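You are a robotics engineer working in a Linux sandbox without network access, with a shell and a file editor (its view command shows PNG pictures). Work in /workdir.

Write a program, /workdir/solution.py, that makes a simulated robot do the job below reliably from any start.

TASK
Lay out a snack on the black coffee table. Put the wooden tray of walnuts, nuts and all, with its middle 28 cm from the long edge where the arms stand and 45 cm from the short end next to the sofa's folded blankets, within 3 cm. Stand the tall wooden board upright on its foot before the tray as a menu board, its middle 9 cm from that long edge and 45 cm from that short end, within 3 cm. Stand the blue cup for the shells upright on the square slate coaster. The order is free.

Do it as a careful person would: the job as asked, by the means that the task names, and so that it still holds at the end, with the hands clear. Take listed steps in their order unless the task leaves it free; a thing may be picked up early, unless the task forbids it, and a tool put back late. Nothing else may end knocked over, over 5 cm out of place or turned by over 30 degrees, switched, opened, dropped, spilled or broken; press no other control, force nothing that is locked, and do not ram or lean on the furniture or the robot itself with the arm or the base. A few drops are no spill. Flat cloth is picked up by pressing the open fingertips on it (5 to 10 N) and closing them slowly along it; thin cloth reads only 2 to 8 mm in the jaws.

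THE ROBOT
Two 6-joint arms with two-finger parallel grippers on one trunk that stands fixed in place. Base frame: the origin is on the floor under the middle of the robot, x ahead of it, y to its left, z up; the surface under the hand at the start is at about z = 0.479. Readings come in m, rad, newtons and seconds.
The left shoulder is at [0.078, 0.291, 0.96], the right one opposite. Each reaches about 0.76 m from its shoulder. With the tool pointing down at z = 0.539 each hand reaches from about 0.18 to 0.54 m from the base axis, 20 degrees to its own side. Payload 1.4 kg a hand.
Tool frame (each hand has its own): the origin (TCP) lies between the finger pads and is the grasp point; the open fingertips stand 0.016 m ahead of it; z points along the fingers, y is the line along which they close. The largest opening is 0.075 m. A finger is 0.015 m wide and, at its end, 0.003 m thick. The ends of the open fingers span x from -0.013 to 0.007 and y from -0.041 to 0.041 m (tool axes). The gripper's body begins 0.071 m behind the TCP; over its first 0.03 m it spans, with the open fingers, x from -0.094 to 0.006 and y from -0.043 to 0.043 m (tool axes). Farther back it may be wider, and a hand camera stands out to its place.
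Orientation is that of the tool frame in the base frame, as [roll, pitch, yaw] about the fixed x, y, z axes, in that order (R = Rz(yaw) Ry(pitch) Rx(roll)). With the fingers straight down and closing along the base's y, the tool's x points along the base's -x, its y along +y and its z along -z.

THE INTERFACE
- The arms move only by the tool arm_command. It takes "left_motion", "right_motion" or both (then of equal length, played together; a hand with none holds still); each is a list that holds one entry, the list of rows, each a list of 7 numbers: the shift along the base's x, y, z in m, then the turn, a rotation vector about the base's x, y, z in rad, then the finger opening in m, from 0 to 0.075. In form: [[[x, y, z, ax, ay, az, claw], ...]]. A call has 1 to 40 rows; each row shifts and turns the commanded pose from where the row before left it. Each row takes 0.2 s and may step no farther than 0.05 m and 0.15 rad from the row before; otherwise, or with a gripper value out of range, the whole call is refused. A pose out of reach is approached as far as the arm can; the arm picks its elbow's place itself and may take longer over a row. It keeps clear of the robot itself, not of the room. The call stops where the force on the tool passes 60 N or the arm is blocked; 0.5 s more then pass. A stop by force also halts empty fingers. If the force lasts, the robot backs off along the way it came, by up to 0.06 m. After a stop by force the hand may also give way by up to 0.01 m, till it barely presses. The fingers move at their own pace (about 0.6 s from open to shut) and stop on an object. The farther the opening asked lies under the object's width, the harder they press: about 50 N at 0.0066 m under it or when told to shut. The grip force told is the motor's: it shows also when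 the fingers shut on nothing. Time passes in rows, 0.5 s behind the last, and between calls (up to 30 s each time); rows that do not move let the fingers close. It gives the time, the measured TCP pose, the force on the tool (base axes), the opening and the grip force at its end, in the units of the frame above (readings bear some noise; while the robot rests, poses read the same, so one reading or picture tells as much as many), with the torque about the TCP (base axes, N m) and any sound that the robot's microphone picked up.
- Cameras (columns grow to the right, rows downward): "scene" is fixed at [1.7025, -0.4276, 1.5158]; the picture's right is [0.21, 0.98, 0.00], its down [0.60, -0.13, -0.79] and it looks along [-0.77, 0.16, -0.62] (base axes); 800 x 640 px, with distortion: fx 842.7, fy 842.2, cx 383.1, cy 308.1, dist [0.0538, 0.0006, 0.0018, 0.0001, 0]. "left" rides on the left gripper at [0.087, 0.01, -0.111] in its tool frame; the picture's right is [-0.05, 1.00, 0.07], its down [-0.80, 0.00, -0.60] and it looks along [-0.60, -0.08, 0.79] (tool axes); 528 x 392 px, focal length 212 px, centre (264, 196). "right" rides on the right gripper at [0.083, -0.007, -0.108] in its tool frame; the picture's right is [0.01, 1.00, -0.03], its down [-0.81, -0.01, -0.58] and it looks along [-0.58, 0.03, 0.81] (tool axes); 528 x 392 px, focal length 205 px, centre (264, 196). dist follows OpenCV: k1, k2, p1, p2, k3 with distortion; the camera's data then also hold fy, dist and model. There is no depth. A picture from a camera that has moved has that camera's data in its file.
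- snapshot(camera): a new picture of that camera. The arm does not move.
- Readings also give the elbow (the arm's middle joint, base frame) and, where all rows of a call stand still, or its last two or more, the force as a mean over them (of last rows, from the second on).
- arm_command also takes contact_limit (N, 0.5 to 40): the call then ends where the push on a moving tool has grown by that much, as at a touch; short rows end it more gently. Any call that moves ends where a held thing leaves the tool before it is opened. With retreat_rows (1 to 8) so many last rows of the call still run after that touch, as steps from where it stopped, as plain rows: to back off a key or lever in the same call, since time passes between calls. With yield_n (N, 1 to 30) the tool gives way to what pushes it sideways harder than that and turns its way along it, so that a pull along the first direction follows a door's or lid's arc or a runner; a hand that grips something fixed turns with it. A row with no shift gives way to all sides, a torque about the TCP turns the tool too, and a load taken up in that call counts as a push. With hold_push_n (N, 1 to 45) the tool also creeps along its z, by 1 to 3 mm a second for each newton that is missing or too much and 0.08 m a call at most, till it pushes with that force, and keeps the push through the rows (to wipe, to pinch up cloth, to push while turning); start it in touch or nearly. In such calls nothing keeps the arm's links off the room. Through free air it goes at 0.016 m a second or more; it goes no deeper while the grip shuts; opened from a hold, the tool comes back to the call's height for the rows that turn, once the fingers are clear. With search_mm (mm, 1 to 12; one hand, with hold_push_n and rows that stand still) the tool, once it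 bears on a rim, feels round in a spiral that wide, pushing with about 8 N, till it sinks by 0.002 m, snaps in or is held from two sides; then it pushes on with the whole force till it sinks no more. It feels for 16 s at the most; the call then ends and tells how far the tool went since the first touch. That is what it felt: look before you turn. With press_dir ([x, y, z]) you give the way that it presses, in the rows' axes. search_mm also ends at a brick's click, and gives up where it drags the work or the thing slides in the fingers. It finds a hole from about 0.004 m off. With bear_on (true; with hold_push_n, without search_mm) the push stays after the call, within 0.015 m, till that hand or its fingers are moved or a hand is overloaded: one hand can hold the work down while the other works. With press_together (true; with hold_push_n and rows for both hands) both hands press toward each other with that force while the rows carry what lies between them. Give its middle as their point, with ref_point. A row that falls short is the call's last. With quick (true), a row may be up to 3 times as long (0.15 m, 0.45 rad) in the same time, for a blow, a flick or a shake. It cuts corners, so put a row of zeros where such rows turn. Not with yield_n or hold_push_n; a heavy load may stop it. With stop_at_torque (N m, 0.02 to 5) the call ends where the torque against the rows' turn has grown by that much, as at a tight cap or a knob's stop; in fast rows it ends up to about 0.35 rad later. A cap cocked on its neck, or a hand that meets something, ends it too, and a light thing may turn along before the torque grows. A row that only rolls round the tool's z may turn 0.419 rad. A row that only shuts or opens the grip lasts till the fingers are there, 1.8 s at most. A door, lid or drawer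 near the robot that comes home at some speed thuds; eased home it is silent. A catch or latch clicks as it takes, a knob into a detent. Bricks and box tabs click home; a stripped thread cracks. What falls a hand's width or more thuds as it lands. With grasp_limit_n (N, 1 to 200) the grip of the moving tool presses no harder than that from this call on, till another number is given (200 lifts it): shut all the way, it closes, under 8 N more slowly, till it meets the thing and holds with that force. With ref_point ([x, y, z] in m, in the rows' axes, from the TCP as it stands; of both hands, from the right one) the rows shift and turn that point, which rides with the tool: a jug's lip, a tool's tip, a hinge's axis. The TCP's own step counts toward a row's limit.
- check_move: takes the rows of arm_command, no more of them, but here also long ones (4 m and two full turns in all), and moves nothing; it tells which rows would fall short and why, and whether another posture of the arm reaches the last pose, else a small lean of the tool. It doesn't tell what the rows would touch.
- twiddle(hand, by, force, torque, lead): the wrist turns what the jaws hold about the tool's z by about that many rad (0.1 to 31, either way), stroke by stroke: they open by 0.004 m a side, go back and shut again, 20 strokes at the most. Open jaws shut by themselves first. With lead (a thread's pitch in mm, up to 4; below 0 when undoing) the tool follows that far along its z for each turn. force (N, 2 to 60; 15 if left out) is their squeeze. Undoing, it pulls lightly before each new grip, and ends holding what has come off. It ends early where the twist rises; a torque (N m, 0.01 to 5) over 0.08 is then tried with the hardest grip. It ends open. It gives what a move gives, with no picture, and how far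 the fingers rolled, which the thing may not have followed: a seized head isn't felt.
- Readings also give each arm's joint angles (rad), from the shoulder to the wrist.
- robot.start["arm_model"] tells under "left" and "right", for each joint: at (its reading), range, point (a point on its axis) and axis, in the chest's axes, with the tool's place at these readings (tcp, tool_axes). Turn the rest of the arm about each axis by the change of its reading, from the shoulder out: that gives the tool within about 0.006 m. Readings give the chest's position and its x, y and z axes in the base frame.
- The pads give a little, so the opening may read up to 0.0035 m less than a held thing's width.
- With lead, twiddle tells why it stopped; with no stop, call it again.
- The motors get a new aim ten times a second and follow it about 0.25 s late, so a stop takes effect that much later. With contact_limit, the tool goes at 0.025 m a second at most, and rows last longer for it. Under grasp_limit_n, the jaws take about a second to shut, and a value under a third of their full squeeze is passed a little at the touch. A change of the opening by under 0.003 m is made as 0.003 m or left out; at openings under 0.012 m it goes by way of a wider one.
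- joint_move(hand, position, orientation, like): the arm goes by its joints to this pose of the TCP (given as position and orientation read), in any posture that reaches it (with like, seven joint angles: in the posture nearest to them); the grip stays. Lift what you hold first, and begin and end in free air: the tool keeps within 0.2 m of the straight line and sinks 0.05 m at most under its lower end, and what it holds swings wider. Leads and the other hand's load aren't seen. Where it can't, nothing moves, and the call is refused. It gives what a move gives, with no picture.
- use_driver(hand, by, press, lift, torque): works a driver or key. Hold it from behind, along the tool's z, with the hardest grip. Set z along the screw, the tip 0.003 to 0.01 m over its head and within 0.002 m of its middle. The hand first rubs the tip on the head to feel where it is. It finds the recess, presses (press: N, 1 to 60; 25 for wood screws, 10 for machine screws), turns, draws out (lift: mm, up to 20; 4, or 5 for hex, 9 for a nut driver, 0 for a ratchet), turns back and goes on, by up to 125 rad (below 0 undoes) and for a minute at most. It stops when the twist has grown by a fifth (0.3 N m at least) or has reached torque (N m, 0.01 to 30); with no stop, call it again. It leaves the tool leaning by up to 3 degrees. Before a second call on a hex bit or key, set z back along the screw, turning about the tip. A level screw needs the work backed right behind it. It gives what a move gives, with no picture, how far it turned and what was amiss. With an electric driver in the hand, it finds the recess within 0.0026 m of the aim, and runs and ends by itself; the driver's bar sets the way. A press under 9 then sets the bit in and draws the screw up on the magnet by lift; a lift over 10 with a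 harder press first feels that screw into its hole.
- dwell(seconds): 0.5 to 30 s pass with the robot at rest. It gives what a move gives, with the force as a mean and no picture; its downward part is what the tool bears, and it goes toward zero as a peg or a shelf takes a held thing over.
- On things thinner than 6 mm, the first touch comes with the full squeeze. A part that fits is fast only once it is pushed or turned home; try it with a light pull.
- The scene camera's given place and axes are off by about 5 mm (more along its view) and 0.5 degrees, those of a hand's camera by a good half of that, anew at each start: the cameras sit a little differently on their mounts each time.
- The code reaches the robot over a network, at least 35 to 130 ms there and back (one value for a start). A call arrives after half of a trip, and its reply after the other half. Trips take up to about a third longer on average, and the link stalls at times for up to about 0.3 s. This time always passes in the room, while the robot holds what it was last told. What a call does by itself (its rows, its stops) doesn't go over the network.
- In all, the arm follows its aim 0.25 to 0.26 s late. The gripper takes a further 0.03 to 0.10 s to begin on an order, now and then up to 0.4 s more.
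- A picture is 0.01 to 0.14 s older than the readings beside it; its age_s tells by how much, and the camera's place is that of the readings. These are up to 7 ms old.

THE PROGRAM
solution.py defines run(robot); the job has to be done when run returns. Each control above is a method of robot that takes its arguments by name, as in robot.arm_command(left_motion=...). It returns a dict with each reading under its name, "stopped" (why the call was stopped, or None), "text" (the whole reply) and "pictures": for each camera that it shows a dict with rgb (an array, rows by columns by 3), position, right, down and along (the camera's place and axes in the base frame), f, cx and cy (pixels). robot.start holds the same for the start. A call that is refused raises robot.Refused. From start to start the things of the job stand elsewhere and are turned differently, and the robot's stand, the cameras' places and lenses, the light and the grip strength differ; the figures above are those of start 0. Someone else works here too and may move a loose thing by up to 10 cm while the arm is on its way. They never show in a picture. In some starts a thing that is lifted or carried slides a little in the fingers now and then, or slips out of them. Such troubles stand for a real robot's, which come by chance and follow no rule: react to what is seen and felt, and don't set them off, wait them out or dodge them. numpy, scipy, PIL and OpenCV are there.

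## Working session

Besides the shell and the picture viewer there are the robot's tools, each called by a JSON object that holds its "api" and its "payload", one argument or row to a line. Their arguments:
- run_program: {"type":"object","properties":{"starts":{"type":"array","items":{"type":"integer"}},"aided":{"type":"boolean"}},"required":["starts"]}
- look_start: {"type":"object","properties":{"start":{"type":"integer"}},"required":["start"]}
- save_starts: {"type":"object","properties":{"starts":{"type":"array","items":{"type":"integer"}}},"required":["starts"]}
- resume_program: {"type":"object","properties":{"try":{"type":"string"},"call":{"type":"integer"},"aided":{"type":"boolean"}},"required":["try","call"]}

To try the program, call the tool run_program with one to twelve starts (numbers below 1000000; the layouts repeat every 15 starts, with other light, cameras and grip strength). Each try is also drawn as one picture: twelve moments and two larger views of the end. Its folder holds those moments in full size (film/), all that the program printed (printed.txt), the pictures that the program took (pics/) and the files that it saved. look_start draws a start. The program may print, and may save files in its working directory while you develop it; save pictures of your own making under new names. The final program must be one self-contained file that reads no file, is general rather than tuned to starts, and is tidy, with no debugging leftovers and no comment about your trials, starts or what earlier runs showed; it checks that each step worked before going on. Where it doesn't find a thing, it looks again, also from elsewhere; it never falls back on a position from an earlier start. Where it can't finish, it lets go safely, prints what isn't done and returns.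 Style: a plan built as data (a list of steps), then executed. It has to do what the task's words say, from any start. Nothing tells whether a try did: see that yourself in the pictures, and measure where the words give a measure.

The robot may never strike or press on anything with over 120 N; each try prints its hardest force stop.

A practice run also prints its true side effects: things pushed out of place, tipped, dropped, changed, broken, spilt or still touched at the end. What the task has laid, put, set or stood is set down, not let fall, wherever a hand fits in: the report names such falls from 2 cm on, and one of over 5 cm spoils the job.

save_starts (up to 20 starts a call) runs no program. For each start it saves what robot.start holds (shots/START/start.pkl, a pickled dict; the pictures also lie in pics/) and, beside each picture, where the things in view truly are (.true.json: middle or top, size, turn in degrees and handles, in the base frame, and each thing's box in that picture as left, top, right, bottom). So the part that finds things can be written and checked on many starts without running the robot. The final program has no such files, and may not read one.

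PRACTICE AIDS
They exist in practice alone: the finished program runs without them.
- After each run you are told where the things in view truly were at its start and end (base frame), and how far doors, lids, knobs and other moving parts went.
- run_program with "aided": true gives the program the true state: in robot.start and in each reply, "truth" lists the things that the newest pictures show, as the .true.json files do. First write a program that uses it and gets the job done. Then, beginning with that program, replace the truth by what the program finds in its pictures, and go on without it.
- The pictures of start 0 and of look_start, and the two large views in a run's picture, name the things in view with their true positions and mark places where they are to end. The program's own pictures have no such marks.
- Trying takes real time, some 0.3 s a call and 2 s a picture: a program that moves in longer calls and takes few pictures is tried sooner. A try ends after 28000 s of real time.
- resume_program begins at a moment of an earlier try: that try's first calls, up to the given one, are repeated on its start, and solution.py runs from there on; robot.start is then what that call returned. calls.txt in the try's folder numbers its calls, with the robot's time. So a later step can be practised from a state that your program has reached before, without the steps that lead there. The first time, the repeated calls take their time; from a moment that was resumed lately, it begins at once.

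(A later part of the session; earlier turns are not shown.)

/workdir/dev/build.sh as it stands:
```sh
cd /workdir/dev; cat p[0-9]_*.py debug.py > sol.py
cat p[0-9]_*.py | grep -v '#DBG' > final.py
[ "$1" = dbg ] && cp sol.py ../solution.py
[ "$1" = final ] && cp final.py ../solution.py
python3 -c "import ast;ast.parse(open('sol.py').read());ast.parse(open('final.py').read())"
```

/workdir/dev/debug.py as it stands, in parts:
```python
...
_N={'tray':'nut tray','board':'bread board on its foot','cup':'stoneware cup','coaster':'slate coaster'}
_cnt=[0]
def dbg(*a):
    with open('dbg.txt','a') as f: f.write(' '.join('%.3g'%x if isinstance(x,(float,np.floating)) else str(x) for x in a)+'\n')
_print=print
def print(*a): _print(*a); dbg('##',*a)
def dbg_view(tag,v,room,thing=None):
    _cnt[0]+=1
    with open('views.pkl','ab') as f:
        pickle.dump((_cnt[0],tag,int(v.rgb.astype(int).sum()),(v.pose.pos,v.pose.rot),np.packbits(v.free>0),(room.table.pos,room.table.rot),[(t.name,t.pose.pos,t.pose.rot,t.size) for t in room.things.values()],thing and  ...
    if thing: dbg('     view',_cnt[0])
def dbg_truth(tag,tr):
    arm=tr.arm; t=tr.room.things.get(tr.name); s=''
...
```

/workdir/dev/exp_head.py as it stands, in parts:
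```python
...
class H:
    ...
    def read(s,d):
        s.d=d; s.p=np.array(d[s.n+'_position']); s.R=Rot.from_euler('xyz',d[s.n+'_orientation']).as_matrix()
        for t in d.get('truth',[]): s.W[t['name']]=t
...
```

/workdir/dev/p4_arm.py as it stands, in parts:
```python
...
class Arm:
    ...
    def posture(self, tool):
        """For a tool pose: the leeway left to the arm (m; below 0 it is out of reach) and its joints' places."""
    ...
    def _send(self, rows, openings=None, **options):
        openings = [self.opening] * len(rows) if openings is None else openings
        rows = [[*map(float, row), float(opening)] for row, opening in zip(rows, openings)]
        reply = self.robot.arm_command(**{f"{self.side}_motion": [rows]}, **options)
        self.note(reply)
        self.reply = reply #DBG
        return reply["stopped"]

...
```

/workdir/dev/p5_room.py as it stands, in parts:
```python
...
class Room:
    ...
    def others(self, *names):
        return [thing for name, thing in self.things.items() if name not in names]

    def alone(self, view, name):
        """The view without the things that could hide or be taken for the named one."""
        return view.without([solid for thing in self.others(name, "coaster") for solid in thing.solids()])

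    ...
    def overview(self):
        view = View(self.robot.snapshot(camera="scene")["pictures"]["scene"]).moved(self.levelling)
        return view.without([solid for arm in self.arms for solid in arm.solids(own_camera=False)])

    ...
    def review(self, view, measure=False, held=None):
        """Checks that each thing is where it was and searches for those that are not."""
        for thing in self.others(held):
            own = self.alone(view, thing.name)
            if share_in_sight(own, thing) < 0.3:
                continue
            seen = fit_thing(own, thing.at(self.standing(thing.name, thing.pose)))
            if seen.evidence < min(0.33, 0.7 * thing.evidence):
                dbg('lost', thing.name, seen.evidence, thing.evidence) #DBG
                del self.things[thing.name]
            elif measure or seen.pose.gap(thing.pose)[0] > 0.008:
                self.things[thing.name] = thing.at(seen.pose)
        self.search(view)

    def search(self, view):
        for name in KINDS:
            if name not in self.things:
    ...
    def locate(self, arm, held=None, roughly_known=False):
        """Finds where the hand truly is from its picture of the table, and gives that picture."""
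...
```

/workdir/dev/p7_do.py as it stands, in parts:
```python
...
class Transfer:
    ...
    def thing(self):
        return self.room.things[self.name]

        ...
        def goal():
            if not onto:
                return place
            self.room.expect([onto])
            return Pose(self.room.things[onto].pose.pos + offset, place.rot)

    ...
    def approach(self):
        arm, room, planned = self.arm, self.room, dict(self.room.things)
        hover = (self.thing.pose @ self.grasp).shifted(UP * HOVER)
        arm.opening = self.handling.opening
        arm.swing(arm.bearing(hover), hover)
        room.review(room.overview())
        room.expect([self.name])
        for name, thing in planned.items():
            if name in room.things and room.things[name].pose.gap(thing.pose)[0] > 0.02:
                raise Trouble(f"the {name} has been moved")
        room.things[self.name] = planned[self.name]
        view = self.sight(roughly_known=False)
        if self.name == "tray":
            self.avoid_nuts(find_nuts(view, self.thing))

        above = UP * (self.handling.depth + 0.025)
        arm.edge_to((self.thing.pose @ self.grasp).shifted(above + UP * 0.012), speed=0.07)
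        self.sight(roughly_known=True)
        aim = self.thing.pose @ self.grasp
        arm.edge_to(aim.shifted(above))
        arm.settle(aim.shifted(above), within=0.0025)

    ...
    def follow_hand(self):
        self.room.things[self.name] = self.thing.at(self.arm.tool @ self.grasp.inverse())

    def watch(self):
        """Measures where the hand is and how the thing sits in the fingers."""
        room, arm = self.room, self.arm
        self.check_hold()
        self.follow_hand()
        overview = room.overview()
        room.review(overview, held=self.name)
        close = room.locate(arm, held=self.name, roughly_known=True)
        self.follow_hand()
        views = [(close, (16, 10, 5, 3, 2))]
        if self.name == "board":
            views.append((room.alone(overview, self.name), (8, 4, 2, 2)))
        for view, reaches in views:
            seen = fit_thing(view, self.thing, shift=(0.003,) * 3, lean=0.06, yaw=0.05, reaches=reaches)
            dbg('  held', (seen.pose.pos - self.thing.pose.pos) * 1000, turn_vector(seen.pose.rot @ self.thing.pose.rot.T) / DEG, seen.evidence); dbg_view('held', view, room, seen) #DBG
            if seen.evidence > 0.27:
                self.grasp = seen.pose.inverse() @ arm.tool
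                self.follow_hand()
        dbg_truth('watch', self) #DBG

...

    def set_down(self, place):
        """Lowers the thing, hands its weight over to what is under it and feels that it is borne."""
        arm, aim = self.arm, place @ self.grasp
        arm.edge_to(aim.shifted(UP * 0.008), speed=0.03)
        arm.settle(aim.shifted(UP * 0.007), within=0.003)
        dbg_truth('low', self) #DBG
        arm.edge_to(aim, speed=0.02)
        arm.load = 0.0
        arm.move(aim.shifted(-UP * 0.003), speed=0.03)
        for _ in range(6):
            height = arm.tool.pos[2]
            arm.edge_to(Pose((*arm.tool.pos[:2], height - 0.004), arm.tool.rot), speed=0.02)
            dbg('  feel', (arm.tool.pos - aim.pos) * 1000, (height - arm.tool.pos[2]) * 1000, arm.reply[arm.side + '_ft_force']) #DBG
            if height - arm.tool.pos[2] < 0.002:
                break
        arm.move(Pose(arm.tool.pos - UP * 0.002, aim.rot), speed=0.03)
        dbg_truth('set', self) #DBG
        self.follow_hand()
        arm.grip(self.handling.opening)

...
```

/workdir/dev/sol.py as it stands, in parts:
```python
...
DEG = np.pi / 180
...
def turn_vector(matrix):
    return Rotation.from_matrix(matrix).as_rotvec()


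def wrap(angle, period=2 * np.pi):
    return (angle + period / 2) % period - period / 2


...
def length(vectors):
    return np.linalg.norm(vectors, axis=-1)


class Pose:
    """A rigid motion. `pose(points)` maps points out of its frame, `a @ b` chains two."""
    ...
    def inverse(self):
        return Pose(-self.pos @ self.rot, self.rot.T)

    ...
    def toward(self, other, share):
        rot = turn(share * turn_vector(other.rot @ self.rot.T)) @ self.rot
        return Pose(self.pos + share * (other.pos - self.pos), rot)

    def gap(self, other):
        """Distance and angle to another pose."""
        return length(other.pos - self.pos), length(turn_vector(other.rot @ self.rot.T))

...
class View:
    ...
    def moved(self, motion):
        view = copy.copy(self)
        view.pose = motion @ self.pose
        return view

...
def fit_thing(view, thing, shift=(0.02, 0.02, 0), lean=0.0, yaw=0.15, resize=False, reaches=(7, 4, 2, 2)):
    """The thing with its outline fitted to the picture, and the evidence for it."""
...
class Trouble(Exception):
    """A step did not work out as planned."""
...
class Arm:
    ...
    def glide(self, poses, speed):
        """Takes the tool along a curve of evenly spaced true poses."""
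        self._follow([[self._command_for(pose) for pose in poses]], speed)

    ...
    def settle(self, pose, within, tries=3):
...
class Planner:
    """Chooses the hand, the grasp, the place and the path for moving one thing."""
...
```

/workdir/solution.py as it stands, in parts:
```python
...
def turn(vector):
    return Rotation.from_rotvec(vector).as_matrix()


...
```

View /workdir/view/z.png

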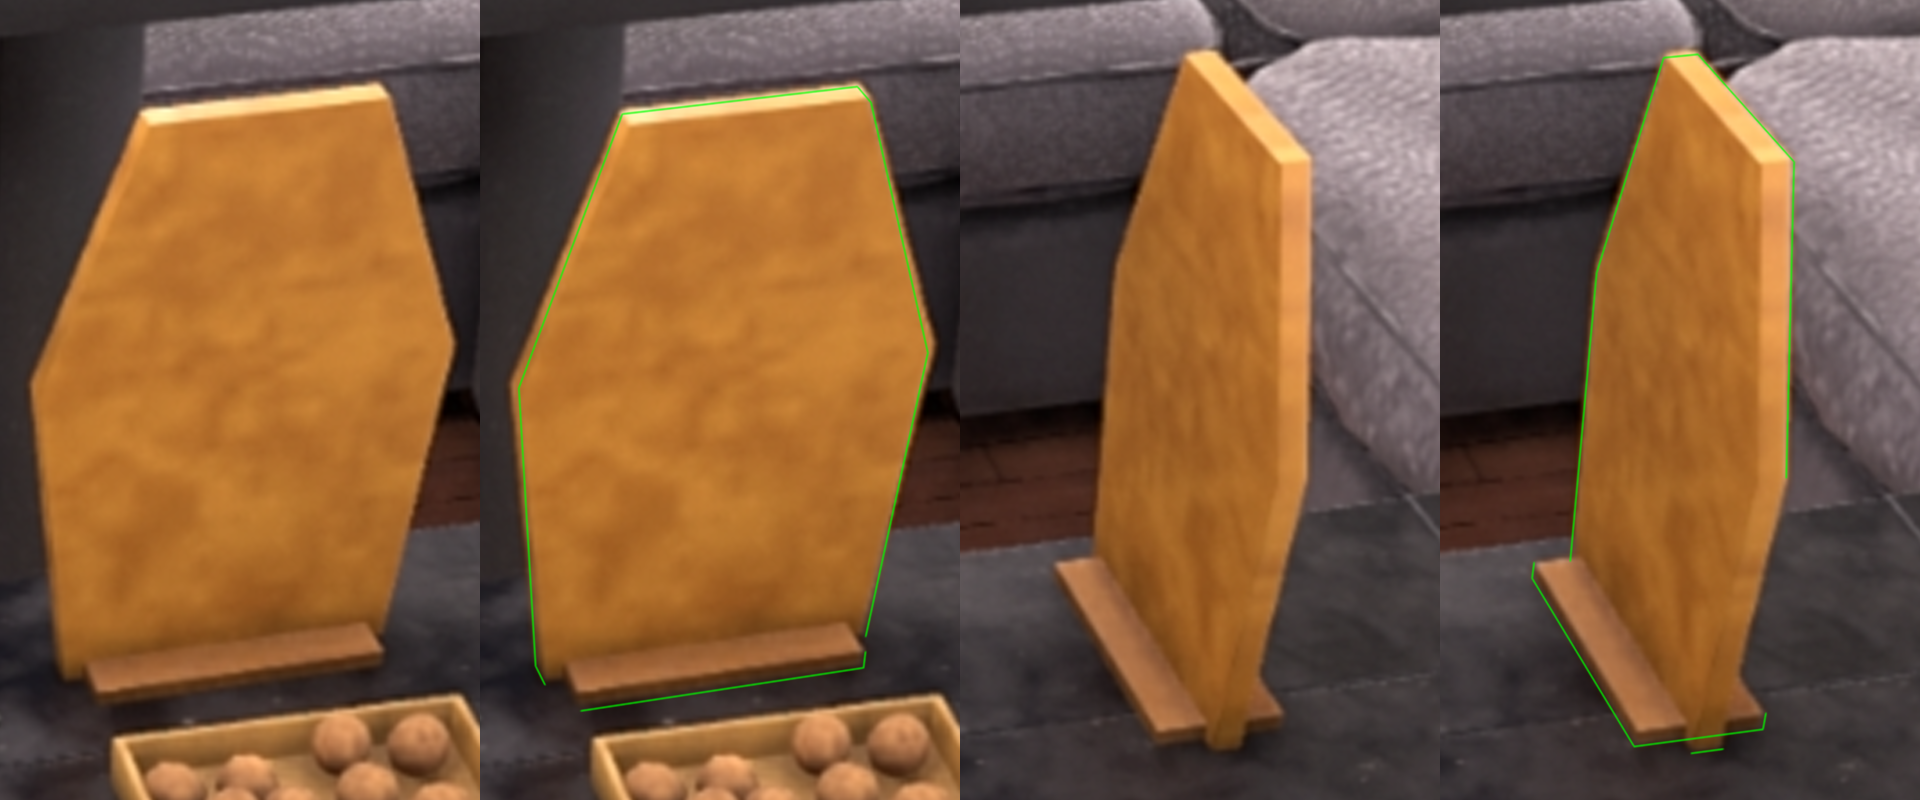

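```bash
cd /workdir/dev && python3 - <<'E'
import re
s=open('p7_do.py').read()
old=s[s.index("        overview = room.overview()\n        room.review(overview, held"):s.index("    def set_down")]
new='''        room.review(room.overview(), held=self.name)
        view = room.locate(arm, held=self.name, roughly_known=True)
        self.follow_hand()
        seen = fit_thing(view, self.thing, shift=(0.003,) * 3, lean=0.06, yaw=0.05, reaches=(16, 10, 5, 3, 2))
        dbg('  held', (seen.pose.pos - self.thing.pose.pos) * 1000, turn_vector(seen.pose.rot @ self.thing.pose.rot.T) / DEG, seen.evidence); dbg_view('held', view, room, seen) #DBG
        if seen.evidence > 0.27:
            self.grasp = seen.pose.inverse() @ arm.tool
            self.follow_hand()
        dbg_truth('watch', self) #DBG

    def carry(self, goal):
        """Goes toward the goal a stretch at a time, looking again after each."""
        arm, room = self.arm, self.room
        path, around = [], []
        for _ in range(14):
            self.watch()
            pose, end = self.thing.pose, goal()
            if length((pose.pos - end.pos)[:2]) < 0.018 and abs(wrap(pose.yaw - end.yaw)) < 8 * DEG:
                return
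            if not path or room.moved(around):
                path, around = Planner(room, self.name).path(arm, self.grasp, end), room.others(self.name)
            level = Pose.level(*pose.pos[:2], path[0].pos[2], pose.yaw)
            if pose.tilt > 4 * DEG or abs(pose.pos[2] - level.pos[2]) > 0.009:
                arm.settle(level @ self.grasp, within=0.005, tries=2)
            distance, angle = level.gap(path[0])
            stretches = np.ceil(max(distance / 0.2, angle / (60 * DEG), 0.1))
            there = path.pop(0) if stretches == 1 else level.toward(path[0], 1 / stretches)
            arm.glide([level.toward(there, share) @ self.grasp for share in np.linspace(0, 1, 7)[1:]], speed=0.06)
        raise Trouble(f"the {self.name} does not get to its place")

'''
s=s.replace(old,new)
s=s.replace('''        arm, room, planned = self.arm, self.room, dict(self.room.things)
''','''        arm, room, around, expected = self.arm, self.room, self.room.others(), self.thing
''')
s=s.replace('''        for name, thing in planned.items():
            if name in room.things and room.things[name].pose.gap(thing.pose)[0] > 0.02:
                raise Trouble(f"the {name} has been moved")
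        room.things[self.name] = planned[self.name]
''','''        for name in room.moved(around):
            raise Trouble(f"the {name} has been moved")
        room.things[self.name] = expected
''')
open('p7_do.py','w').write(s)
s=open('p5_room.py').read()
s=s.replace('''    def alone(self''','''    def moved(self, things):
        """The names of those of these earlier sightings that no longer hold."""
        return [thing.name for thing in things
                if self.things.get(thing.name, thing).pose.gap(thing.pose)[0] > 0.02]

    def alone(self''')
s=s.replace('''        self.search(view)

    def search''','''        self.search(view)
        dbg_view('review', view, self) #DBG

    def search''')
open('p5_room.py','w').write(s)
s=open('debug.py').read()
s=s.replace("    if thing: dbg('     view',_cnt[0])\n","    if thing or tag=='review': _last.append(_cnt[0])\n")
s=s.replace("_cnt=[0]","_cnt=[0]; _last=[]").replace("for x in a)+'\\n')","for x in a)+(' V%s'%_last if _last else '')+'\\n')\n    _last.clear()")
open('debug.py','w').write(s)
for f in ('p7_do.py',):
    s=open(f).read()
    s=re.sub(r"( +)(dbg\('  (?:sight|held)'.*?); (dbg_view\(.*?\)) #DBG",r"\1\3; \2 #DBG",s)
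    open(f,'w').write(s)
E
grep -n "dbg_view" p7_do.py | cut -c1-150; sh build.sh dbg
```

```text
38:        dbg_view('sight', view, self.room, seen); dbg('  sight', (seen.pose.pos - expected.pose.pos) * 1000, seen.evidence) #DBG
122:        dbg_view('held', view, room, seen); dbg('  held', (seen.pose.pos - self.thing.pose.pos) * 1000, turn_vector(seen.pose.rot @ self.thing.pos
```

{"api": "run_program", "payload": {
  "starts": [1,5,10,13],
  "aided": true
}}

```text
start 1: the program ran to its end; ended at 167 s after 126 calls; force stops 0; side effects: none; picture: runs/008_start1/film.png
truly, at the start (base frame, m): nut tray middle [0.559, -0.25, 0.499], turned -93.0 degrees; coffee table top top [0.613, -0.157, 0.484], turned -93.0 degrees; bread board on its foot middle [0.472, 0.23, 0.655], turned -3.0 degrees; stoneware cup middle [0.311, -0.367, 0.527], turned 43.0 degrees; slate coaster middle [0.355, -0.204, 0.487], turned 38.0 degrees; walnut middle [0.514, -0.27, 0.505], turned -13.0 degrees; walnut middle [0.512, -0.314, 0.506], turned 27.0 degrees; walnut middle [0.516, -0.226, 0.505], turned -53.0 degrees; walnut middle [0.559, -0.272, 0.506], turned 147.0 degrees; walnut middle [0.556, -0.315, 0.505], turned -173.0 degrees; walnut middle [0.518, -0.181, 0.506], turned -93.0 degrees; walnut middle [0.56, -0.228, 0.505], turned 107.0 degrees; walnut middle [0.562, -0.183, 0.506], turned 67.0 degrees; walnut middle [0.602, -0.274, 0.506], turned -53.0 degrees; walnut middle [0.599, -0.318, 0.505], turned -13.0 degrees; key fob middle [0.692, -0.29, 0.566], turned -93.0 degrees
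truly, at the end (base frame, m): nut tray middle [0.54, 0.002, 0.499], turned -92.0 degrees; coffee table top top [0.613, -0.157, 0.484], turned -93.0 degrees; bread board on its foot middle [0.349, -0.009, 0.655], turned -92.0 degrees; stoneware cup middle [0.362, -0.201, 0.533], turned 46.0 degrees; slate coaster middle [0.359, -0.202, 0.487], turned 38.0 degrees
truly, parts that move: keepsake box hasp turns from 0 (shut) to 100 (open) degrees: -0 at the start, -0 to -0 on the way, -0 at the end
tray: done, 6 mm from its mark
cup: done, 11 mm from its mark
board: done, 13 mm from its mark

start 5: the program ran to its end; ended at 158 s after 125 calls; force stops 0; side effects: none; picture: runs/008_start5/film.png
truly, at the start (base frame, m): nut tray middle [0.551, -0.132, 0.491], turned -84.0 degrees; coffee table top top [0.59, -0.032, 0.476], turned -84.0 degrees; bread board on its foot middle [0.33, 0.43, 0.647], turned 6.0 degrees; stoneware cup middle [0.339, -0.306, 0.518], turned -91.0 degrees; slate coaster middle [0.376, -0.18, 0.479], turned -103.0 degrees; walnut middle [0.509, -0.159, 0.498], turned -4.0 degrees; walnut middle [0.515, -0.203, 0.498], turned 36.0 degrees; walnut middle [0.504, -0.115, 0.498], turned -44.0 degrees; walnut middle [0.558, -0.197, 0.498], turned -164.0 degrees; walnut middle [0.554, -0.154, 0.498], turned 156.0 degrees; walnut middle [0.5, -0.071, 0.499], turned -84.0 degrees; walnut middle [0.548, -0.11, 0.498], turned 116.0 degrees; walnut middle [0.543, -0.066, 0.498], turned 76.0 degrees; walnut middle [0.597, -0.149, 0.498], turned -44.0 degrees; walnut middle [0.601, -0.193, 0.498], turned -4.0 degrees; key fob middle [0.687, -0.155, 0.56], turned -84.0 degrees
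truly, at the end (base frame, m): nut tray middle [0.487, 0.102, 0.491], turned -82.0 degrees; coffee table top top [0.59, -0.032, 0.476], turned -84.0 degrees; bread board on its foot middle [0.304, 0.107, 0.646], turned -83.0 degrees; stoneware cup middle [0.381, -0.178, 0.524], turned -97.0 degrees; slate coaster middle [0.377, -0.179, 0.479], turned -103.0 degrees
truly, parts that move: keepsake box hasp turns from 0 (shut) to 100 (open) degrees: -0 at the start, -0 to -0 on the way, -0 at the end
tray: done, 11 mm from its mark
cup: done, 14 mm from its mark
board: done, 19 mm from its mark

start 10: the program ran to its end; ended at 499 s after 275 calls; force stops 0; side effects: none; picture: runs/008_start10/film.png
truly, at the start (base frame, m): nut tray middle [0.552, -0.138, 0.485], turned -88.0 degrees; coffee table top top [0.598, -0.041, 0.47], turned -88.0 degrees; bread board on its foot middle [0.351, 0.417, 0.656], turned 2.0 degrees; stoneware cup middle [0.316, -0.246, 0.514], turned 24.0 degrees; slate coaster middle [0.334, -0.095, 0.473], turned -141.0 degrees; walnut middle [0.507, -0.117, 0.492], turned -48.0 degrees; walnut middle [0.506, -0.073, 0.492], turned -88.0 degrees; walnut middle [0.509, -0.162, 0.492], turned -8.0 degrees; walnut middle [0.511, -0.206, 0.492], turned 32.0 degrees; walnut middle [0.551, -0.116, 0.492], turned 112.0 degrees; walnut middle [0.55, -0.071, 0.492], turned 72.0 degrees; walnut middle [0.554, -0.16, 0.492], turned 152.0 degrees; watch middle [0.649, -0.036, 0.565], turned -88.0 degrees; walnut middle [0.555, -0.203, 0.492], turned -168.0 degrees; walnut middle [0.595, -0.114, 0.492], turned -88.0 degrees; keepsake box hasp middle [0.635, -0.027, 0.534], turned to -0.0 degrees (shut 0.0, open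 100.0)
truly, at the end (base frame, m): nut tray middle [0.508, 0.102, 0.485], turned -88.0 degrees; coffee table top top [0.598, -0.041, 0.47], turned -88.0 degrees; bread board on its foot middle [0.319, 0.097, 0.656], turned -88.0 degrees; stoneware cup middle [0.34, -0.08, 0.52], turned 22.0 degrees; slate coaster middle [0.333, -0.094, 0.473], turned -140.0 degrees
truly, parts that move: keepsake box hasp turns from 0 (shut) to 100 (open) degrees: -0 at the start, -0 to -0 on the way, -0 at the end
cup: the cup is not under the hand; looking again
cup: the cup is not under the hand; looking again
cup: the cup is not under the hand; looking again
cup: the cup is not under the hand; looking again
cup: the cup is not under the hand; looking again
cup: the cup is not under the hand; looking again
cup: the cup is not under the hand; looking again
cup: the cup is not under the hand; looking again
cup: the cup is not under the hand; looking again
cup: the cup is not under the hand; looking again
cup: the cup is not under the hand; looking again
cup: the cup is not under the hand; looking again
cup: the cup is not under the hand; looking again
cup: the cup is not under the hand; looking again
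cup: the cup is not under the hand; looking again
cup: the cup is not under the hand; looking again
cup: the cup is not under the hand; looking again
cup: the cup is not under the hand; looking again
cup: the cup is not under the hand; looking again
cup: the cup is not under the hand; looking again
tray: done, 8 mm from its mark
cup: NOT done
board: done, 9 mm from its mark

start 13: the program ran to its end; ended at 176 s after 131 calls; force stops 0; side effects: none; picture: runs/008_start13/film.png
truly, at the start (base frame, m): nut tray middle [0.55, -0.22, 0.501], turned -92.0 degrees; coffee table top top [0.604, -0.127, 0.486], turned -92.0 degrees; bread board on its foot middle [0.367, 0.213, 0.665], turned -2.0 degrees; stoneware cup middle [0.333, -0.344, 0.53], turned -7.0 degrees; slate coaster middle [0.328, -0.182, 0.489], turned -177.0 degrees; walnut middle [0.504, -0.284, 0.508], turned 28.0 degrees; walnut middle [0.505, -0.24, 0.507], turned -12.0 degrees; walnut middle [0.507, -0.196, 0.507], turned -52.0 degrees; walnut middle [0.509, -0.152, 0.508], turned -92.0 degrees; walnut middle [0.547, -0.286, 0.507], turned -172.0 degrees; walnut middle [0.551, -0.242, 0.508], turned 148.0 degrees; walnut middle [0.551, -0.198, 0.507], turned 108.0 degrees; walnut middle [0.553, -0.154, 0.508], turned 68.0 degrees; walnut middle [0.591, -0.288, 0.507], turned -12.0 degrees; walnut middle [0.594, -0.244, 0.508], turned -52.0 degrees; watch middle [0.661, -0.126, 0.569], turned -74.0 degrees
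truly, at the end (base frame, m): nut tray middle [0.52, 0.036, 0.501], turned -93.0 degrees; coffee table top top [0.604, -0.127, 0.486], turned -92.0 degrees; bread board on its foot middle [0.342, 0.036, 0.665], turned -93.0 degrees; stoneware cup middle [0.337, -0.181, 0.536], turned -4.0 degrees; slate coaster middle [0.328, -0.182, 0.489], turned -177.0 degrees
truly, parts that move: keepsake box hasp turns from 0 (shut) to 100 (open) degrees: -0 at the start, -0 to -0 on the way, -0 at the end
tray: done, 10 mm from its mark
cup: done, 9 mm from its mark
board: done, 4 mm from its mark
```

```bash
cd /workdir; cat runs/008_start5/dbg.txt | cut -c1-170; echo; head -75 runs/008_start10/dbg.txt | cut -c1-170; tail -30 runs/008_start10/dbg.txt
```

```text
found box [183.4  20.    0. ] [243.5 300.8  82.5] 0.553
found tray [-50.4 -93.2   0. ] [150.2 200.2  30. ] 0.72
found board [-208.8  492.9    0. ] [ 79.2 219.1 337.7] 0.562
found cup [-273.7 -242.     0. ] [75.8 75.8 85.7] 0.426
found coaster [-232.6 -121.7    0. ] [90.8 90.8  5.8] 0.642
STEP tray miss 248 V[1, 2]
direct 3.9 right 1
 plan tray right [-86.5 144.5   0. ] False [-72.1  -3.   26. ] 32 [np.float64(47.0), np.float64(23.0)]
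  loc [-8.7 -9.8  3.3] [-2.   2.9 -2.3] 0.378 V[3]
  sight [-0.1 -0.4  0.1] 0.781 V[5]
  nuts 16 0.004 19 [79.  78.2 77.6 77.4 77.1 76.4 76.1 75.7 72.5 69.5 68.5 66.7 60.7 60.1 57.8 57.8]
  loc [ -8.9 -12.1   3.1] [-1.8  3.  -2.1] 0.335
  sight [-0.1 -0.4 -0.1] 0.57 V[7]
  miss [-0.9 -0.5 -0.3]
  * shut t 34.9 w 5.7 est [-50.6 -94.4  15.7] tilt 0.3 TRUE [-50.2 -95.3  15. ] tilt 0 low 0
  lift 5 [-2.4 -1.7 -3.1] [-0.2  1.  -0.6]
  loc [ -7.6 -14.1   2.4] [-1.9  3.4 -2.2] 0.401 V[8]
  held [-0.1 -0.2  0.4] [ 0.1 -0.  -0. ] 0.533 V[10]
  * watch t 37.4 w 5.7 est [-52.4 -98.6  27.8] tilt 1.4 TRUE [-54.5 -97.8  27. ] tilt 1 low 10
route [[-53.0, -99.0, -1.0], [-86.0, -49.0, 0.0], [-86.0, -49.0, 0.0], [-86.0, 145.0, 0.0]] 0.303 0.32
  loc [ -8.3 -18.1   4. ] [-3.2  3.  -2.1] 0.415 V[11]
  held [-0.1 -0.3  0.1] [-0.2 -0.1  0.2] 0.583 V[13]
  * watch t 40.1 w 5.7 est [-91.3 -56.9  29.3] tilt 2.0 TRUE [-91.3 -55.8  26. ] tilt 1 low 8
  loc [ -4.7 -18.    1.2] [-2.7  2.7 -2.8] 0.563 V[14]
  held [-0.4  0.3 -0.1] [0.1 0.3 0.2] 0.627 V[16]
  * watch t 43.3 w 5.7 est [-77.1  44.6  40.6] tilt 0.8 TRUE [-78.9  43.5  39. ] tilt 1 low 22
  loc [ -3.8 -17.8  -0.7] [-2.5  2.1 -3.1] 0.574 V[17]
  held [-0.3  0.1 -0.1] [-0.1  0.   0.2] 0.706 V[19]
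  * watch t 46.6 w 5.7 est [-77.3 148.4  43.4] tilt 1.0 TRUE [-79.3 145.1  42. ] tilt 1 low 26
  * low t 48.7 w 5.7 est [-87.2 143.7  24.7] tilt 0.1 TRUE [-89.8 140.2  23. ] tilt 1 low 7
  feel [2.3 2.6 0.7] 0.4 [-4.5, -4.8, 7.1]
  * set t 54.5 w 5.7 est [-84.2 147.6  16.2] tilt 0.4 TRUE [-86.2 145.8  16. ] tilt 0 low 0
  * free t 58.2 w 20.7 est [-84.3 147.7  15. ] tilt 0.0 TRUE [-88.4 144.   15. ] tilt 0 low 0
STEP tray miss 11 V[20]
STEP cup miss 127 V[21]
direct 0.0116 right 0
 plan cup right [-233.  -121.7    5.8] False [ -4.  -30.9  77.7] 14.3 [np.float64(85.0), np.float64(87.0)]
  loc [-6.2 -7.6  7.3] [-0.3  1.8 -2.4] 0.293 V[22]
  sight [-4.5 -5.2  0.1] 0.441 V[24]
  loc [-6.  -5.5  5.5] [ 0.   1.5 -2.1] 0.328
  sight [-0.7 -0.3  0.1] 0.385 V[26]
  miss [ 0.  -1.3 -0. ]
  * shut t 80.3 w 9.7 est [-277.9 -248.4   43.1] tilt 0.2 TRUE [-274.5 -248.7   43. ] tilt 2 low 0
  lift 3 [-2.3 -0.7 -3.1] [ 0.   0.1 -0. ]
  loc [-7.2 -2.7  3.7] [-0.2  1.5 -2.6] 0.334 V[27]
  held [ 0.7 -0.3  2. ] [1.1 1.4 0. ] 0.422 V[29]
  * watch t 82 w 9.7 est [-280.7 -245.6   58. ] tilt 1.8 TRUE [-278.4 -247.3   58. ] tilt 2 low 14
route [[-282.0, -245.0, -0.0], [-240.0, -145.0, 0.0], [-240.0, -145.0, 0.0], [-233.0, -122.0, 0.0]] 0.184 0.184
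  loc [-13.6  -8.3   3.1] [-0.7  1.1 -3.2] 0.277 V[30]
  held [-0.3  1.3 -0.5] [ 0.4  0.7 -0. ] 0.354 V[32]
  * watch t 85.5 w 9.7 est [-249.9 -149.4   61. ] tilt 0.6 TRUE [-241.4 -153.6   62. ] tilt 1 low 19
  loc [-13.3 -11.2   5.6] [-0.8  1.3 -3.1] 0.304 V[33]
  held [ 0.6  0.3 -0.5] [-0.1  0.   0. ] 0.351 V[35]
  * watch t 87.5 w 9.7 est [-233.5 -124.8   65.7] tilt 0.2 TRUE [-225.4 -126.1   64. ] tilt 2 low 21
  * low t 89.3 w 9.7 est [-231.7 -122.3   60.1] tilt 0.2 TRUE [-223.2 -124.3   59. ] tilt 2 low 16
  feel [ 1.  -0.2  0.4] 0.3 [-2.5, -1.5, 8.2]
  * set t 94.5 w 9.7 est [-231.8 -122.5   49.6] tilt 0.0 TRUE [-223.1 -123.4   49. ] tilt 2 low 5
  * free t 98.9 w 33.6 est [-231.7 -122.5   48.6] tilt 0.0 TRUE [-223.1 -123.4   48. ] tilt 0 low 6
STEP cup miss 12.7 V[36]
STEP board miss 345 V[37]
direct 0.0705 left 0
 plan board left [-268.  153.    0.] False [ -0.    3.  313.7] 12 [np.float64(115.0), np.float64(106.0)]
  loc [-9.5 -2.   3.1] [ 1.6  2.1 -5. ] 0.409 V[38]
  sight [4.7 0.5 0.1] 0.632 V[40]
  loc [-9.2 -3.6  3.2] [ 1.9  2.  -5.1] 0.433
  sight [ 0.7  0.1 -0.3] 0.602 V[42]
  miss [-0.2  0.4  0.1]
  * shut t 120 w 18.2 est [-204.8  492.8  167.2] tilt 0.4 TRUE [-210.4  485.7  171. ] tilt 0 low 0
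  lift 9 [-1.9 -2.8 -6.3] [-0.6  0.6  0.1]
  lift 12 [ 1.7 -1.5 -2.7] [-0.3  0.1  0.1]
  loc [-10.4  -4.8   2.4] [ 1.9  2.2 -4.9] 0.407 V[43]
  held [16.3  3.1 -2.2] [ 0.5 -2.8 -0. ] 0.608 V[45]
  * watch t 123 w 18.2 est [-195.7  490.1  180.8] tilt 2.5 TRUE [-209.5  484.6  179. ] tilt 0 low 8
route [[-188.0, 490.0, 90.0], [-280.0, 440.0, 90.0], [-280.0, 210.0, 0.0], [-268.0, 153.0, 0.0]] 0.475 0.475
  loc [-10.6  -2.3   3.2] [ 2.   1.9 -4.9] 0.367 V[46]
  held [-0.1 -0.4  0. ] [-0.1  0.  -0.2] 0.544 V[48]
  * watch t 126 w 18.2 est [-273.2  440.7  188.2] tilt 0.9 TRUE [-286.2  434.3  186. ] tilt 2 low 13
  loc [-7.2  2.7  8.2] [ 3.5  0.5 -4.8] 0.368 V[49]
  held [ 2.6 -2.2 -0.4] [-0.3 -0.5  0.1] 0.402 V[51]
  * watch t 130 w 18.2 est [-265.6  326.4  193. ] tilt 2.3 TRUE [-275.2  328.6  187. ] tilt 2 low 14
  loc [-2.6  3.2  4.1] [ 3.3 -1.3 -4.8] 0.409 V[52]
  held [ 0.  -0.2 -0.2] [-0. -0. -0.] 0.438 V[54]
  * watch t 134 w 18.2 est [-270.2  202.4  185.4] tilt 2.4 TRUE [-271.6  209.5  184. ] tilt 2 low 10
  loc [-0.7  3.7  2.2] [ 3.1 -1.5 -4.8] 0.421 V[55]
  held [-0.2  0.  -0. ] [ 0.   0.1 -0.3] 0.42 V[57]
  * watch t 136 w 18.2 est [-264.5  144.2  189.1] tilt 2.0 TRUE [-266.6  151.7  188. ] tilt 1 low 16
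  * low t 140 w 18.2 est [-268.2  151.   175.7] tilt 0.2 TRUE [-270.   158.1  176. ] tilt 3 low 0
  feel [-0.5 -0.7  4.4] 0.3 [0.9, 0.0, 8.8]
  * set t 146 w 18.2 est [-268.9  152.1  173.8] tilt 0.2 TRUE [-269.9  159.1  175. ] tilt 3 low -1
  * free t 151 w 65.1 est [-269.3  151.6  168.8] tilt 0.0 TRUE [-269.9  168.1  170. ] tilt 0 low 0
STEP board miss 19.2 V[58]
## tray: done, 11 mm from its mark V[59]
## cup: done, 14 mm from its mark
## board: done, 19 mm from its mark

found box [184.6  18.2   0. ] [271.8 335.7  92. ] 0.473
found tray [-50.6 -91.9   0. ] [149.9 199.9  30. ] 0.747
found board [-229.7  474.     0. ] [ 80.4 225.1 369.9] 0.639
found cup [-288.5 -192.6    0. ] [76.7 76.7 86.7] 0.501
found coaster [-269.1  -40.1    0. ] [93.1 93.1  5.9] 0.75
STEP tray miss 246 V[1, 2]
direct 5.32 right 1
 plan tray right [-86.5 144.5   0. ] False [-72.  -3.  26.] 32 [np.float64(44.0), np.float64(10.0)]
  loc [-17.6   6.9  -5.2] [-0.3 -4.9  5. ] 0.347 V[3]
  sight [ 0.7 -2.1 -0.4] 0.57 V[5]
  nuts 16 0.004 19.1 [82.6 81.2 80.9 79.5 78.3 78.  77.4 75.8 75.4 72.6 71.  64.8 62.6 62.4 59.4 59.1]
  loc [-17.6   4.3  -6.8] [-0.2 -4.9  5. ] 0.348
  sight [ 0.1 -1.5 -0.1] 0.569 V[7]
  miss [ 3.   1.  -0.3]
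  * shut t 34.2 w 5.7 est [-47.4 -94.4  14.1] tilt 0.2 TRUE [-46.4 -95.4  15. ] tilt 0 low 0
  lift 5 [-4.6 -0.7 -3.4] [-0.2  1.4 -0.7]
  loc [-17.9   2.3  -7.6] [-0.3 -4.7  4.6] 0.429 V[8]
  held [-0.1 -0.3  1.1] [-0.3  0.   0.2] 0.572 V[10]
  * watch t 36.4 w 5.7 est [-55.2 -99.6  27.3] tilt 1.7 TRUE [-55.5 -98.1  26. ] tilt 2 low 8
route [[-56.0, -100.0, -1.0], [-86.0, -50.0, 0.0], [-86.0, -50.0, 0.0], [-86.0, 145.0, 0.0]] 0.313 0.354
  loc [-16.9  -0.1  -8.1] [ 0.1 -4.6  4.5] 0.44 V[11]
  held [ 0.5 -0.9  1. ] [-0.6 -0.1 -0.1] 0.583 V[13]
  * watch t 39.2 w 5.7 est [-90.8 -56.6  27.7] tilt 1.7 TRUE [-91.9 -52.8  27. ] tilt 2 low 9
  loc [-17.2   2.8  -3.2] [-0.8 -5.2  4.4] 0.493 V[14]
  held [-0.5 -0.3  0.5] [-0.2  0.4  0.2] 0.586 V[16]
  * watch t 42.4 w 5.7 est [-84.   48.3  46.7] tilt 0.9 TRUE [-85.3  49.   40. ] tilt 1 low 23
  loc [-18.5   2.3  -8.5] [-0.2 -4.8  4.5] 0.506 V[17]
  held [ 0.   0.9 -1.6] [ 0.6  0.  -0.2] 0.591 V[19]
  * watch t 47 w 5.7 est [-82.5 147.6  34.5] tilt 2.0 TRUE [-83.9 147.   34. ] tilt 2 low 14
  * low t 49.1 w 5.7 est [-86.8 143.8  23.8] tilt 0.2 TRUE [-88.1 143.2  23. ] tilt 1 low 6
  feel [0.8 1.2 3.8] -0.2 [0.2, -0.5, -0.5]
  * set t 54.4 w 5.7 est [-84.5 145.9  19.7] tilt 0.7 TRUE [-84.9 147.1  17. ] tilt 1 low 0
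  * free t 58.2 w 20.7 est [-84.3 146.   15. ] tilt 0.0 TRUE [-85.  146.1  15. ] tilt 0 low 0
STEP tray miss 7.52 V[20]
STEP cup miss 153 V[21]
direct 0.0154 right 0
 plan cup right [-269.1  -40.1    5.9] False [  6.9 -30.8  78.7] 14.3 [np.float64(76.0), np.float64(80.0)]
  loc [-20.3   3.5  -3.5] [-1.7 -2.6  5.6] 0.349 V[22]
  sight [-2.9 -0.7 -0.1] 0.463 V[24]
  loc [-21.1   2.8  -4.8] [-1.5 -2.8  5.5] 0.304
  sight [-3.2 -0.6  0.2] 0.472 V[26]
  miss [-0.9 -0.7 -0.3]
  * shut t 80.9 w 3.9 est [-293.8 -192.3   43.5] tilt 0.7 TRUE [-288.  -196.1   44. ] tilt 0 low 0
  lift 3 [ 9.4 12.6 13.7] [-2.2 -2.3  2.2]
  lift 0.5 [ 8.8 12.3 13.5] [-2.4 -2.3  2.2]
  lift 0.5 [ 8.8 12.3 13.5] [-2.4 -2.3  2.2]
  loc [-19.8   0.   -6.1] [-1.5 -2.9  5.8] 0.313 V[27]
  held [-0.1 -4.5  0.3] [-2.3  0.7  0. ] 0.414 V[29]
  * watch t 84.7 w 3.9 est [-283.6 -189.    72.2] tilt 5.1 TRUE [-278.7 -187.4   73. ] tilt 4 low 27
route [[-282.0, -193.0, 3.0], [-282.0, -143.0, 0.0], [-282.0, -143.0, 0.0], [-269.0, -40.0, 0.0]] 0.213 0.213
  loc [-19.5  -2.   -5.3] [-1.4 -2.8  6. ] 0.284 V[30]
  held [-1.5 -0.5  1.8] [-0.3  1.   0. ] 0.389 V[32]
  * watch t 89.6 w 3.9 est [-275.7 -136.9   76.7] tilt 3.0 TRUE [-271.8 -133.6   75. ] tilt 3 low 29
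  loc [-19.1  -2.2  -8.4] [-0.9 -2.9  6.2] 0.279 V[33]
  held [ 1.2  0.3 -0. ] [ 0.1 -0.8  0. ] 0.353 V[35]
  * watch t 95.1 w 3.9 est [-255.8  -31.2   75.9] tilt 4.2 TRUE [-254.1  -27.1   76. ] tilt 5 low 29
  * low t 99 w 3.9 est [-269.6  -40.5   55.5] tilt 0.1 TRUE [-267.4  -36.7   56. ] tilt 1 low 11
  feel [5.5 7.4 4.6] -0.4 [-0.1, -1.2, -2.0]
  * set t 105 w 3.9 est [-261.9  -31.1   57.1] tilt 3.8 TRUE [-260.1  -27.9   57. ] tilt 4 low 11
  * free t 109 w 33.7 est [-260.6  -33.6   49.3] tilt 0.0 TRUE [-259.2  -30.    50. ] tilt 0 low 6
STEP cup miss 18.8 V[36]
direct 0.00282 right 0
 plan cup right [-270.2  -38.8    5.9] False [-23.2  21.4  78.7] 14.3 [np.float64(78.0), np.float64(79.0)]
  loc [-22.3   8.6  -4.4] [-1.4 -2.8  5.4] 0.312 V[37]
  sight [-0.9  5.1 -0. ] 0.291 V[39]
  loc [-21.1   8.9  -4.2] [-1.3 -3.   5.2] 0.301
  sight [-4.1 -3.7  0.2] 0.228 V[41]
  * free t 129 w 33.7 est [-256.6  -21.4   49.3] tilt 0.0 TRUE [-259.2  -30.    50. ] tilt 0 low 6
## cup: the cup is not under the hand; looking again
STEP cup miss 19.1 V[42]
direct 0.00282 right 0
 plan cup right [-270.2  -38.8    5.9] False [-23.2  21.4  78.7] 14.3 [np.float64(78.0), np.float64(79.0)]
  loc [-21.7   8.9  -3.6] [-1.5 -2.8  5.4] 0.316 V[43]
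  sight [-1.1  5.   0. ] 0.308 V[45]
  loc [-20.7   8.8  -3.9] [-1.3 -2.9  5.4] 0.304
 plan cup right [-270.1  -38.8    5.9] False [ 17.  -26.5  78.7] 14.3 [np.float64(78.0), np.float64(79.0)]
  loc [-26.4   7.7  -8.5] [-1.1 -3.7  5.3] 0.283 V[140]
  sight [-9.4  0.6  0. ] 0.23 V[142]
  * free t 446 w 33.7 est [-255.7  -26.7   49.3] tilt 0.0 TRUE [-259.2  -30.    50. ] tilt 0 low 6
## cup: the cup is not under the hand; looking again
STEP cup miss 18.9 V[143]
direct 0.00806 right 0
 plan cup right [-270.2  -38.8    5.9] False [ 17.  -26.5  78.7] 14.3 [np.float64(78.0), np.float64(79.0)]
  loc [-24.    6.8  -6.3] [-1.2 -3.3  5. ] 0.291 V[144]
  sight [-8.1  2.6  0.1] 0.232 V[146]
  * free t 462 w 33.7 est [-255.7  -26.6   49.3] tilt 0.0 TRUE [-259.2  -30.    50. ] tilt 0 low 6
## cup: the cup is not under the hand; looking again
STEP cup miss 18.8 V[147]
direct 0.00806 right 0
 plan cup right [-270.1  -38.8    5.9] False [ 17.  -26.5  78.7] 14.3 [np.float64(78.0), np.float64(79.0)]
  loc [-24.8   6.2  -8.4] [-1.1 -3.6  5.1] 0.28 V[148]
  sight [-8.8  0.7  0. ] 0.219 V[150]
  * free t 476 w 33.7 est [-255.8  -26.7   49.3] tilt 0.0 TRUE [-259.2  -30.    50. ] tilt 0 low 6
## cup: the cup is not under the hand; looking again
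STEP cup miss 18.9 V[151]
direct 0.00805 right 0
 plan cup right [-270.1  -38.8    5.9] False [ 17.  -26.5  78.7] 14.3 [np.float64(78.0), np.float64(79.0)]
  loc [-24.5   6.4  -7. ] [-1.2 -3.4  5.1] 0.287 V[152]
  sight [-8.2  1.9  0.1] 0.233 V[154]
  * free t 491 w 33.7 est [-255.8  -26.6   49.3] tilt 0.0 TRUE [-259.2  -30.    50. ] tilt 0 low 6
## cup: the cup is not under the hand; looking again
STEP board miss 8.81 V[155]
## tray: done, 8 mm from its mark V[156]
## cup: NOT done
## board: done, 9 mm from its mark
```

```bash
cd /workdir/dev && python3 - <<'E'
s=open('p4_arm.py').read()
s=s.replace("        self.reply = reply #DBG\n","        self.reply = reply; dbg_call(self, rows, reply) #DBG\n")
open('p4_arm.py','w').write(s)
s=open('debug.py').read()
s+='''
def dbg_call(arm,rows,reply):
    c=arm.command
    for r in rows: c=Pose(c.pos+r[:3],turn(r[3:6])@c.rot)
    with open('moves.txt','a') as f:
        f.write('%.1f %s n%d read-cmd %s %s lee %.0f F %s w %.1f | %s\\n'%(reply['clock'],arm.side,len(rows),(arm.read.pos-c.pos)*1000,turn_vector(arm.read.rot@c.rot.T)/DEG,arm.posture(c)[0]*1000,reply[arm.side+'_ft_force'],arm.width*1000,reply['text'].split('clock')[0].replace('\\n',' ')))
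    with open('texts.txt','a') as f: f.write(reply['text']+'\\n\\n')
'''
open('debug.py','w').write(s)
E
sh build.sh dbg; echo "PLAN[:]=PLAN[:1]" >> ../solution.py
```

```text
(no output)
```

{"api": "run_program", "payload": {
  "starts": [10],
  "aided": true
}}

```text
start 10: the program ran to its end; ended at 65 s after 41 calls; force stops 0; side effects: none; picture: runs/009_start10/film.png
truly, at the start (base frame, m): nut tray middle [0.552, -0.138, 0.485], turned -88.0 degrees; coffee table top top [0.598, -0.041, 0.47], turned -88.0 degrees; bread board on its foot middle [0.351, 0.417, 0.656], turned 2.0 degrees; stoneware cup middle [0.316, -0.246, 0.514], turned 24.0 degrees; slate coaster middle [0.334, -0.095, 0.473], turned -141.0 degrees; walnut middle [0.507, -0.117, 0.492], turned -48.0 degrees; walnut middle [0.506, -0.073, 0.492], turned -88.0 degrees; walnut middle [0.509, -0.162, 0.492], turned -8.0 degrees; walnut middle [0.511, -0.206, 0.492], turned 32.0 degrees; walnut middle [0.551, -0.116, 0.492], turned 112.0 degrees; walnut middle [0.55, -0.071, 0.492], turned 72.0 degrees; walnut middle [0.554, -0.16, 0.492], turned 152.0 degrees; watch middle [0.649, -0.036, 0.565], turned -88.0 degrees; walnut middle [0.555, -0.203, 0.492], turned -168.0 degrees; walnut middle [0.595, -0.114, 0.492], turned -88.0 degrees; keepsake box hasp middle [0.635, -0.027, 0.534], turned to -0.0 degrees (shut 0.0, open 100.0)
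truly, at the end (base frame, m): nut tray middle [0.5, 0.097, 0.485], turned -86.0 degrees; coffee table top top [0.598, -0.041, 0.47], turned -88.0 degrees; bread board on its foot middle [0.351, 0.417, 0.656], turned 2.0 degrees; stoneware cup middle [0.316, -0.246, 0.514], turned 24.0 degrees; slate coaster middle [0.334, -0.095, 0.473], turned -141.0 degrees
truly, parts that move: keepsake box hasp turns from 0 (shut) to 100 (open) degrees: -0 at the start, -0 to -0 on the way, -0 at the end
tray: done, 17 mm from its mark
```

```bash
cd /workdir && cut -c1-330 runs/009_start10/moves.txt; tail -25 runs/009_start10/texts.txt
```

```text
2.5 right n9 read-cmd [-1.2 -2.1 -6.7] [-0.5  0.9  0. ] lee 31 F [-1.0, 0.5, -2.9] w 75.0 | 
8.4 right n27 read-cmd [ 0.1  0.4 -0.6] [-0.3  0.1  0.2] lee 62 F [1.1, 1.4, -1.5] w 75.0 | 
10.4 left n7 read-cmd [-1.7  1.8 -5.9] [0.3 1.  0.1] lee 39 F [-0.3, 0.5, -2.0] w 75.0 | 
16.0 left n25 read-cmd [-0.5 -2.8  1. ] [ 0.2  0.  -0.4] lee 62 F [-1.5, -4.0, -2.3] w 75.0 | 
27.2 right n31 read-cmd [ 1.4 -0.4  2.1] [-0.3 -0.6 -0. ] lee 76 F [-4.2, -0.5, 4.5] w 20.4 | 
29.6 right n6 read-cmd [3.4 0.2 3.3] [-0.2 -0.7  0.4] lee 53 F [-6.3, -1.0, 6.0] w 20.4 | 
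31.1 right n4 read-cmd [2.4 0.1 4.7] [ 0.2 -0.5  0.3] lee 50 F [-1.6, -0.6, 1.7] w 20.4 | 
33.1 right n6 read-cmd [5.3 1.5 5.5] [ 0.5 -0.6  0.2] lee 38 F [-4.9, -1.1, 4.7] w 20.4 | 
34.7 right n4 read-cmd [6.  2.  5.6] [ 0.6 -0.8 -0. ] lee 38 F [1.8, -0.4, 2.2] w 5.7 | 
36.9 right n8 read-cmd [-27.5  -7.8 -18.8] [-1.4  4.8 -0.7] lee 49 F [-0.4, -0.9, -5.5] w 5.7 | 
39.8 right n8 read-cmd [-26.3 -11.7 -17.1] [-1.9  4.3 -0.8] lee 56 F [1.2, -0.2, -6.3] w 5.7 | 
44.8 right n20 read-cmd [-16.5 -15.2 -14.7] [-2.7  3.5 -0.3] lee 5 F [-7.2, -5.3, 2.3] w 5.7 | 
47.0 right n6 read-cmd [-15.8 -14.6 -13.1] [-2.5  3.7 -0.5] lee 0 F [1.9, 1.2, -4.6] w 5.7 | 
48.6 right n5 read-cmd [-13.3 -13.   -7.7] [-1.8  3.1 -0.7] lee -3 F [-1.7, -2.5, 0.7] w 5.7 | 
50.6 right n7 read-cmd [-1.  -2.5  4.3] [-0.  -0.2 -0.3] lee -4 F [-1.8, -3.2, 3.1] w 5.7 | 
51.4 right n1 read-cmd [-0.5 -2.5  8.5] [-0.  -0.2 -0.3] lee -6 F [1.4, 1.2, 0.0] w 5.7 | 
52.7 right n4 read-cmd [-0.7 -1.2  2.4] [ 0.2 -0.3 -0.4] lee -1 F [6.4, 5.8, -5.7] w 5.7 | 
54.4 right n4 read-cmd [-1.1 -1.   4.1] [ 0.1  0.2 -0.1] lee -1 F [-1.2, -0.4, 2.5] w 20.7 | 
56.5 right n8 read-cmd [-3.2 -4.4 -5.8] [-0.3  0.2  0.1] lee 35 F [3.8, 2.8, -4.6] w 20.7 | 
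64.2 right n35 read-cmd [-1.6  0.   2. ] [ 0.  -0.   0.4] lee 52 F [-1.0, 4.4, -3.5] w 20.7 | 
right joints allow a turn about the tool's z of: [2.793, -1.396]
chest position: [-0.0001, 0.0001, 0.9601]
chest axes: [[1.0, 0.0, 0.0], [0.0, 1.0, 0.0], [0.0, 0.0, 1.0]]

clock: 64.2
left_position: [0.2159, 0.6325, 0.9611]
left_orientation: [3.14, 0.352, -2.015]
left_ft_force: [-1.4, -3.3, -1.0]
left_ft_torque: [0.0, 0.02, -0.02]
left_grip_width: 0.075
left_gripper_force: 0.1
left_joint angles: [-1.131, 0.206, 0.0, 1.672, 0.911, 1.571, -0.003]
left_elbow: [0.0908, 0.3671, 1.218]
right_position: [0.2335, -0.6357, 0.9711]
right_orientation: [-3.06, 0.319, 1.962]
right_ft_force: [-1.0, 4.4, -3.5]
right_ft_torque: [0.01, -0.05, 0.02]
right_grip_width: 0.0207
right_gripper_force: 0.0
right_joint angles: [-1.054, 0.286, 0.0, 1.525, 1.023, 1.691, 0.119]
right_elbow: [0.107, -0.3821, 1.2132]
right joints allow a turn about the tool's z of: [1.92, -2.269]
chest position: [-0.0001, 0.0001, 0.9601]
chest axes: [[1.0, 0.0, 0.0], [0.0, 1.0, 0.0], [0.0, 0.0, 1.0]]
```

```bash
cd /workdir && sed -n 26,48p runs/008_start10/calls.txt; grep -v -E '^(left|right|chest|clock|$)' runs/009_start10/texts.txt | sort | uniq -c | head
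```

```text
26 42.6 s snapshot
27 42.8 s snapshot
28 44.1 s arm_command
29 47.0 s arm_command
30 47.0 s snapshot
31 47.3 s snapshot
32 47.4 s snapshot
33 49.1 s arm_command
34 49.1 s snapshot
35 50.7 s arm_command
36 51.7 s arm_command
37 53.0 s arm_command
38 54.4 s arm_command
39 54.5 s snapshot
40 56.0 s arm_command
41 58.2 s arm_command
42 58.2 s snapshot
43 65.8 s arm_command
44 65.9 s snapshot
45 66.1 s snapshot
46 72.9 s arm_command
47 72.9 s snapshot
48 73.2 s snapshot
```

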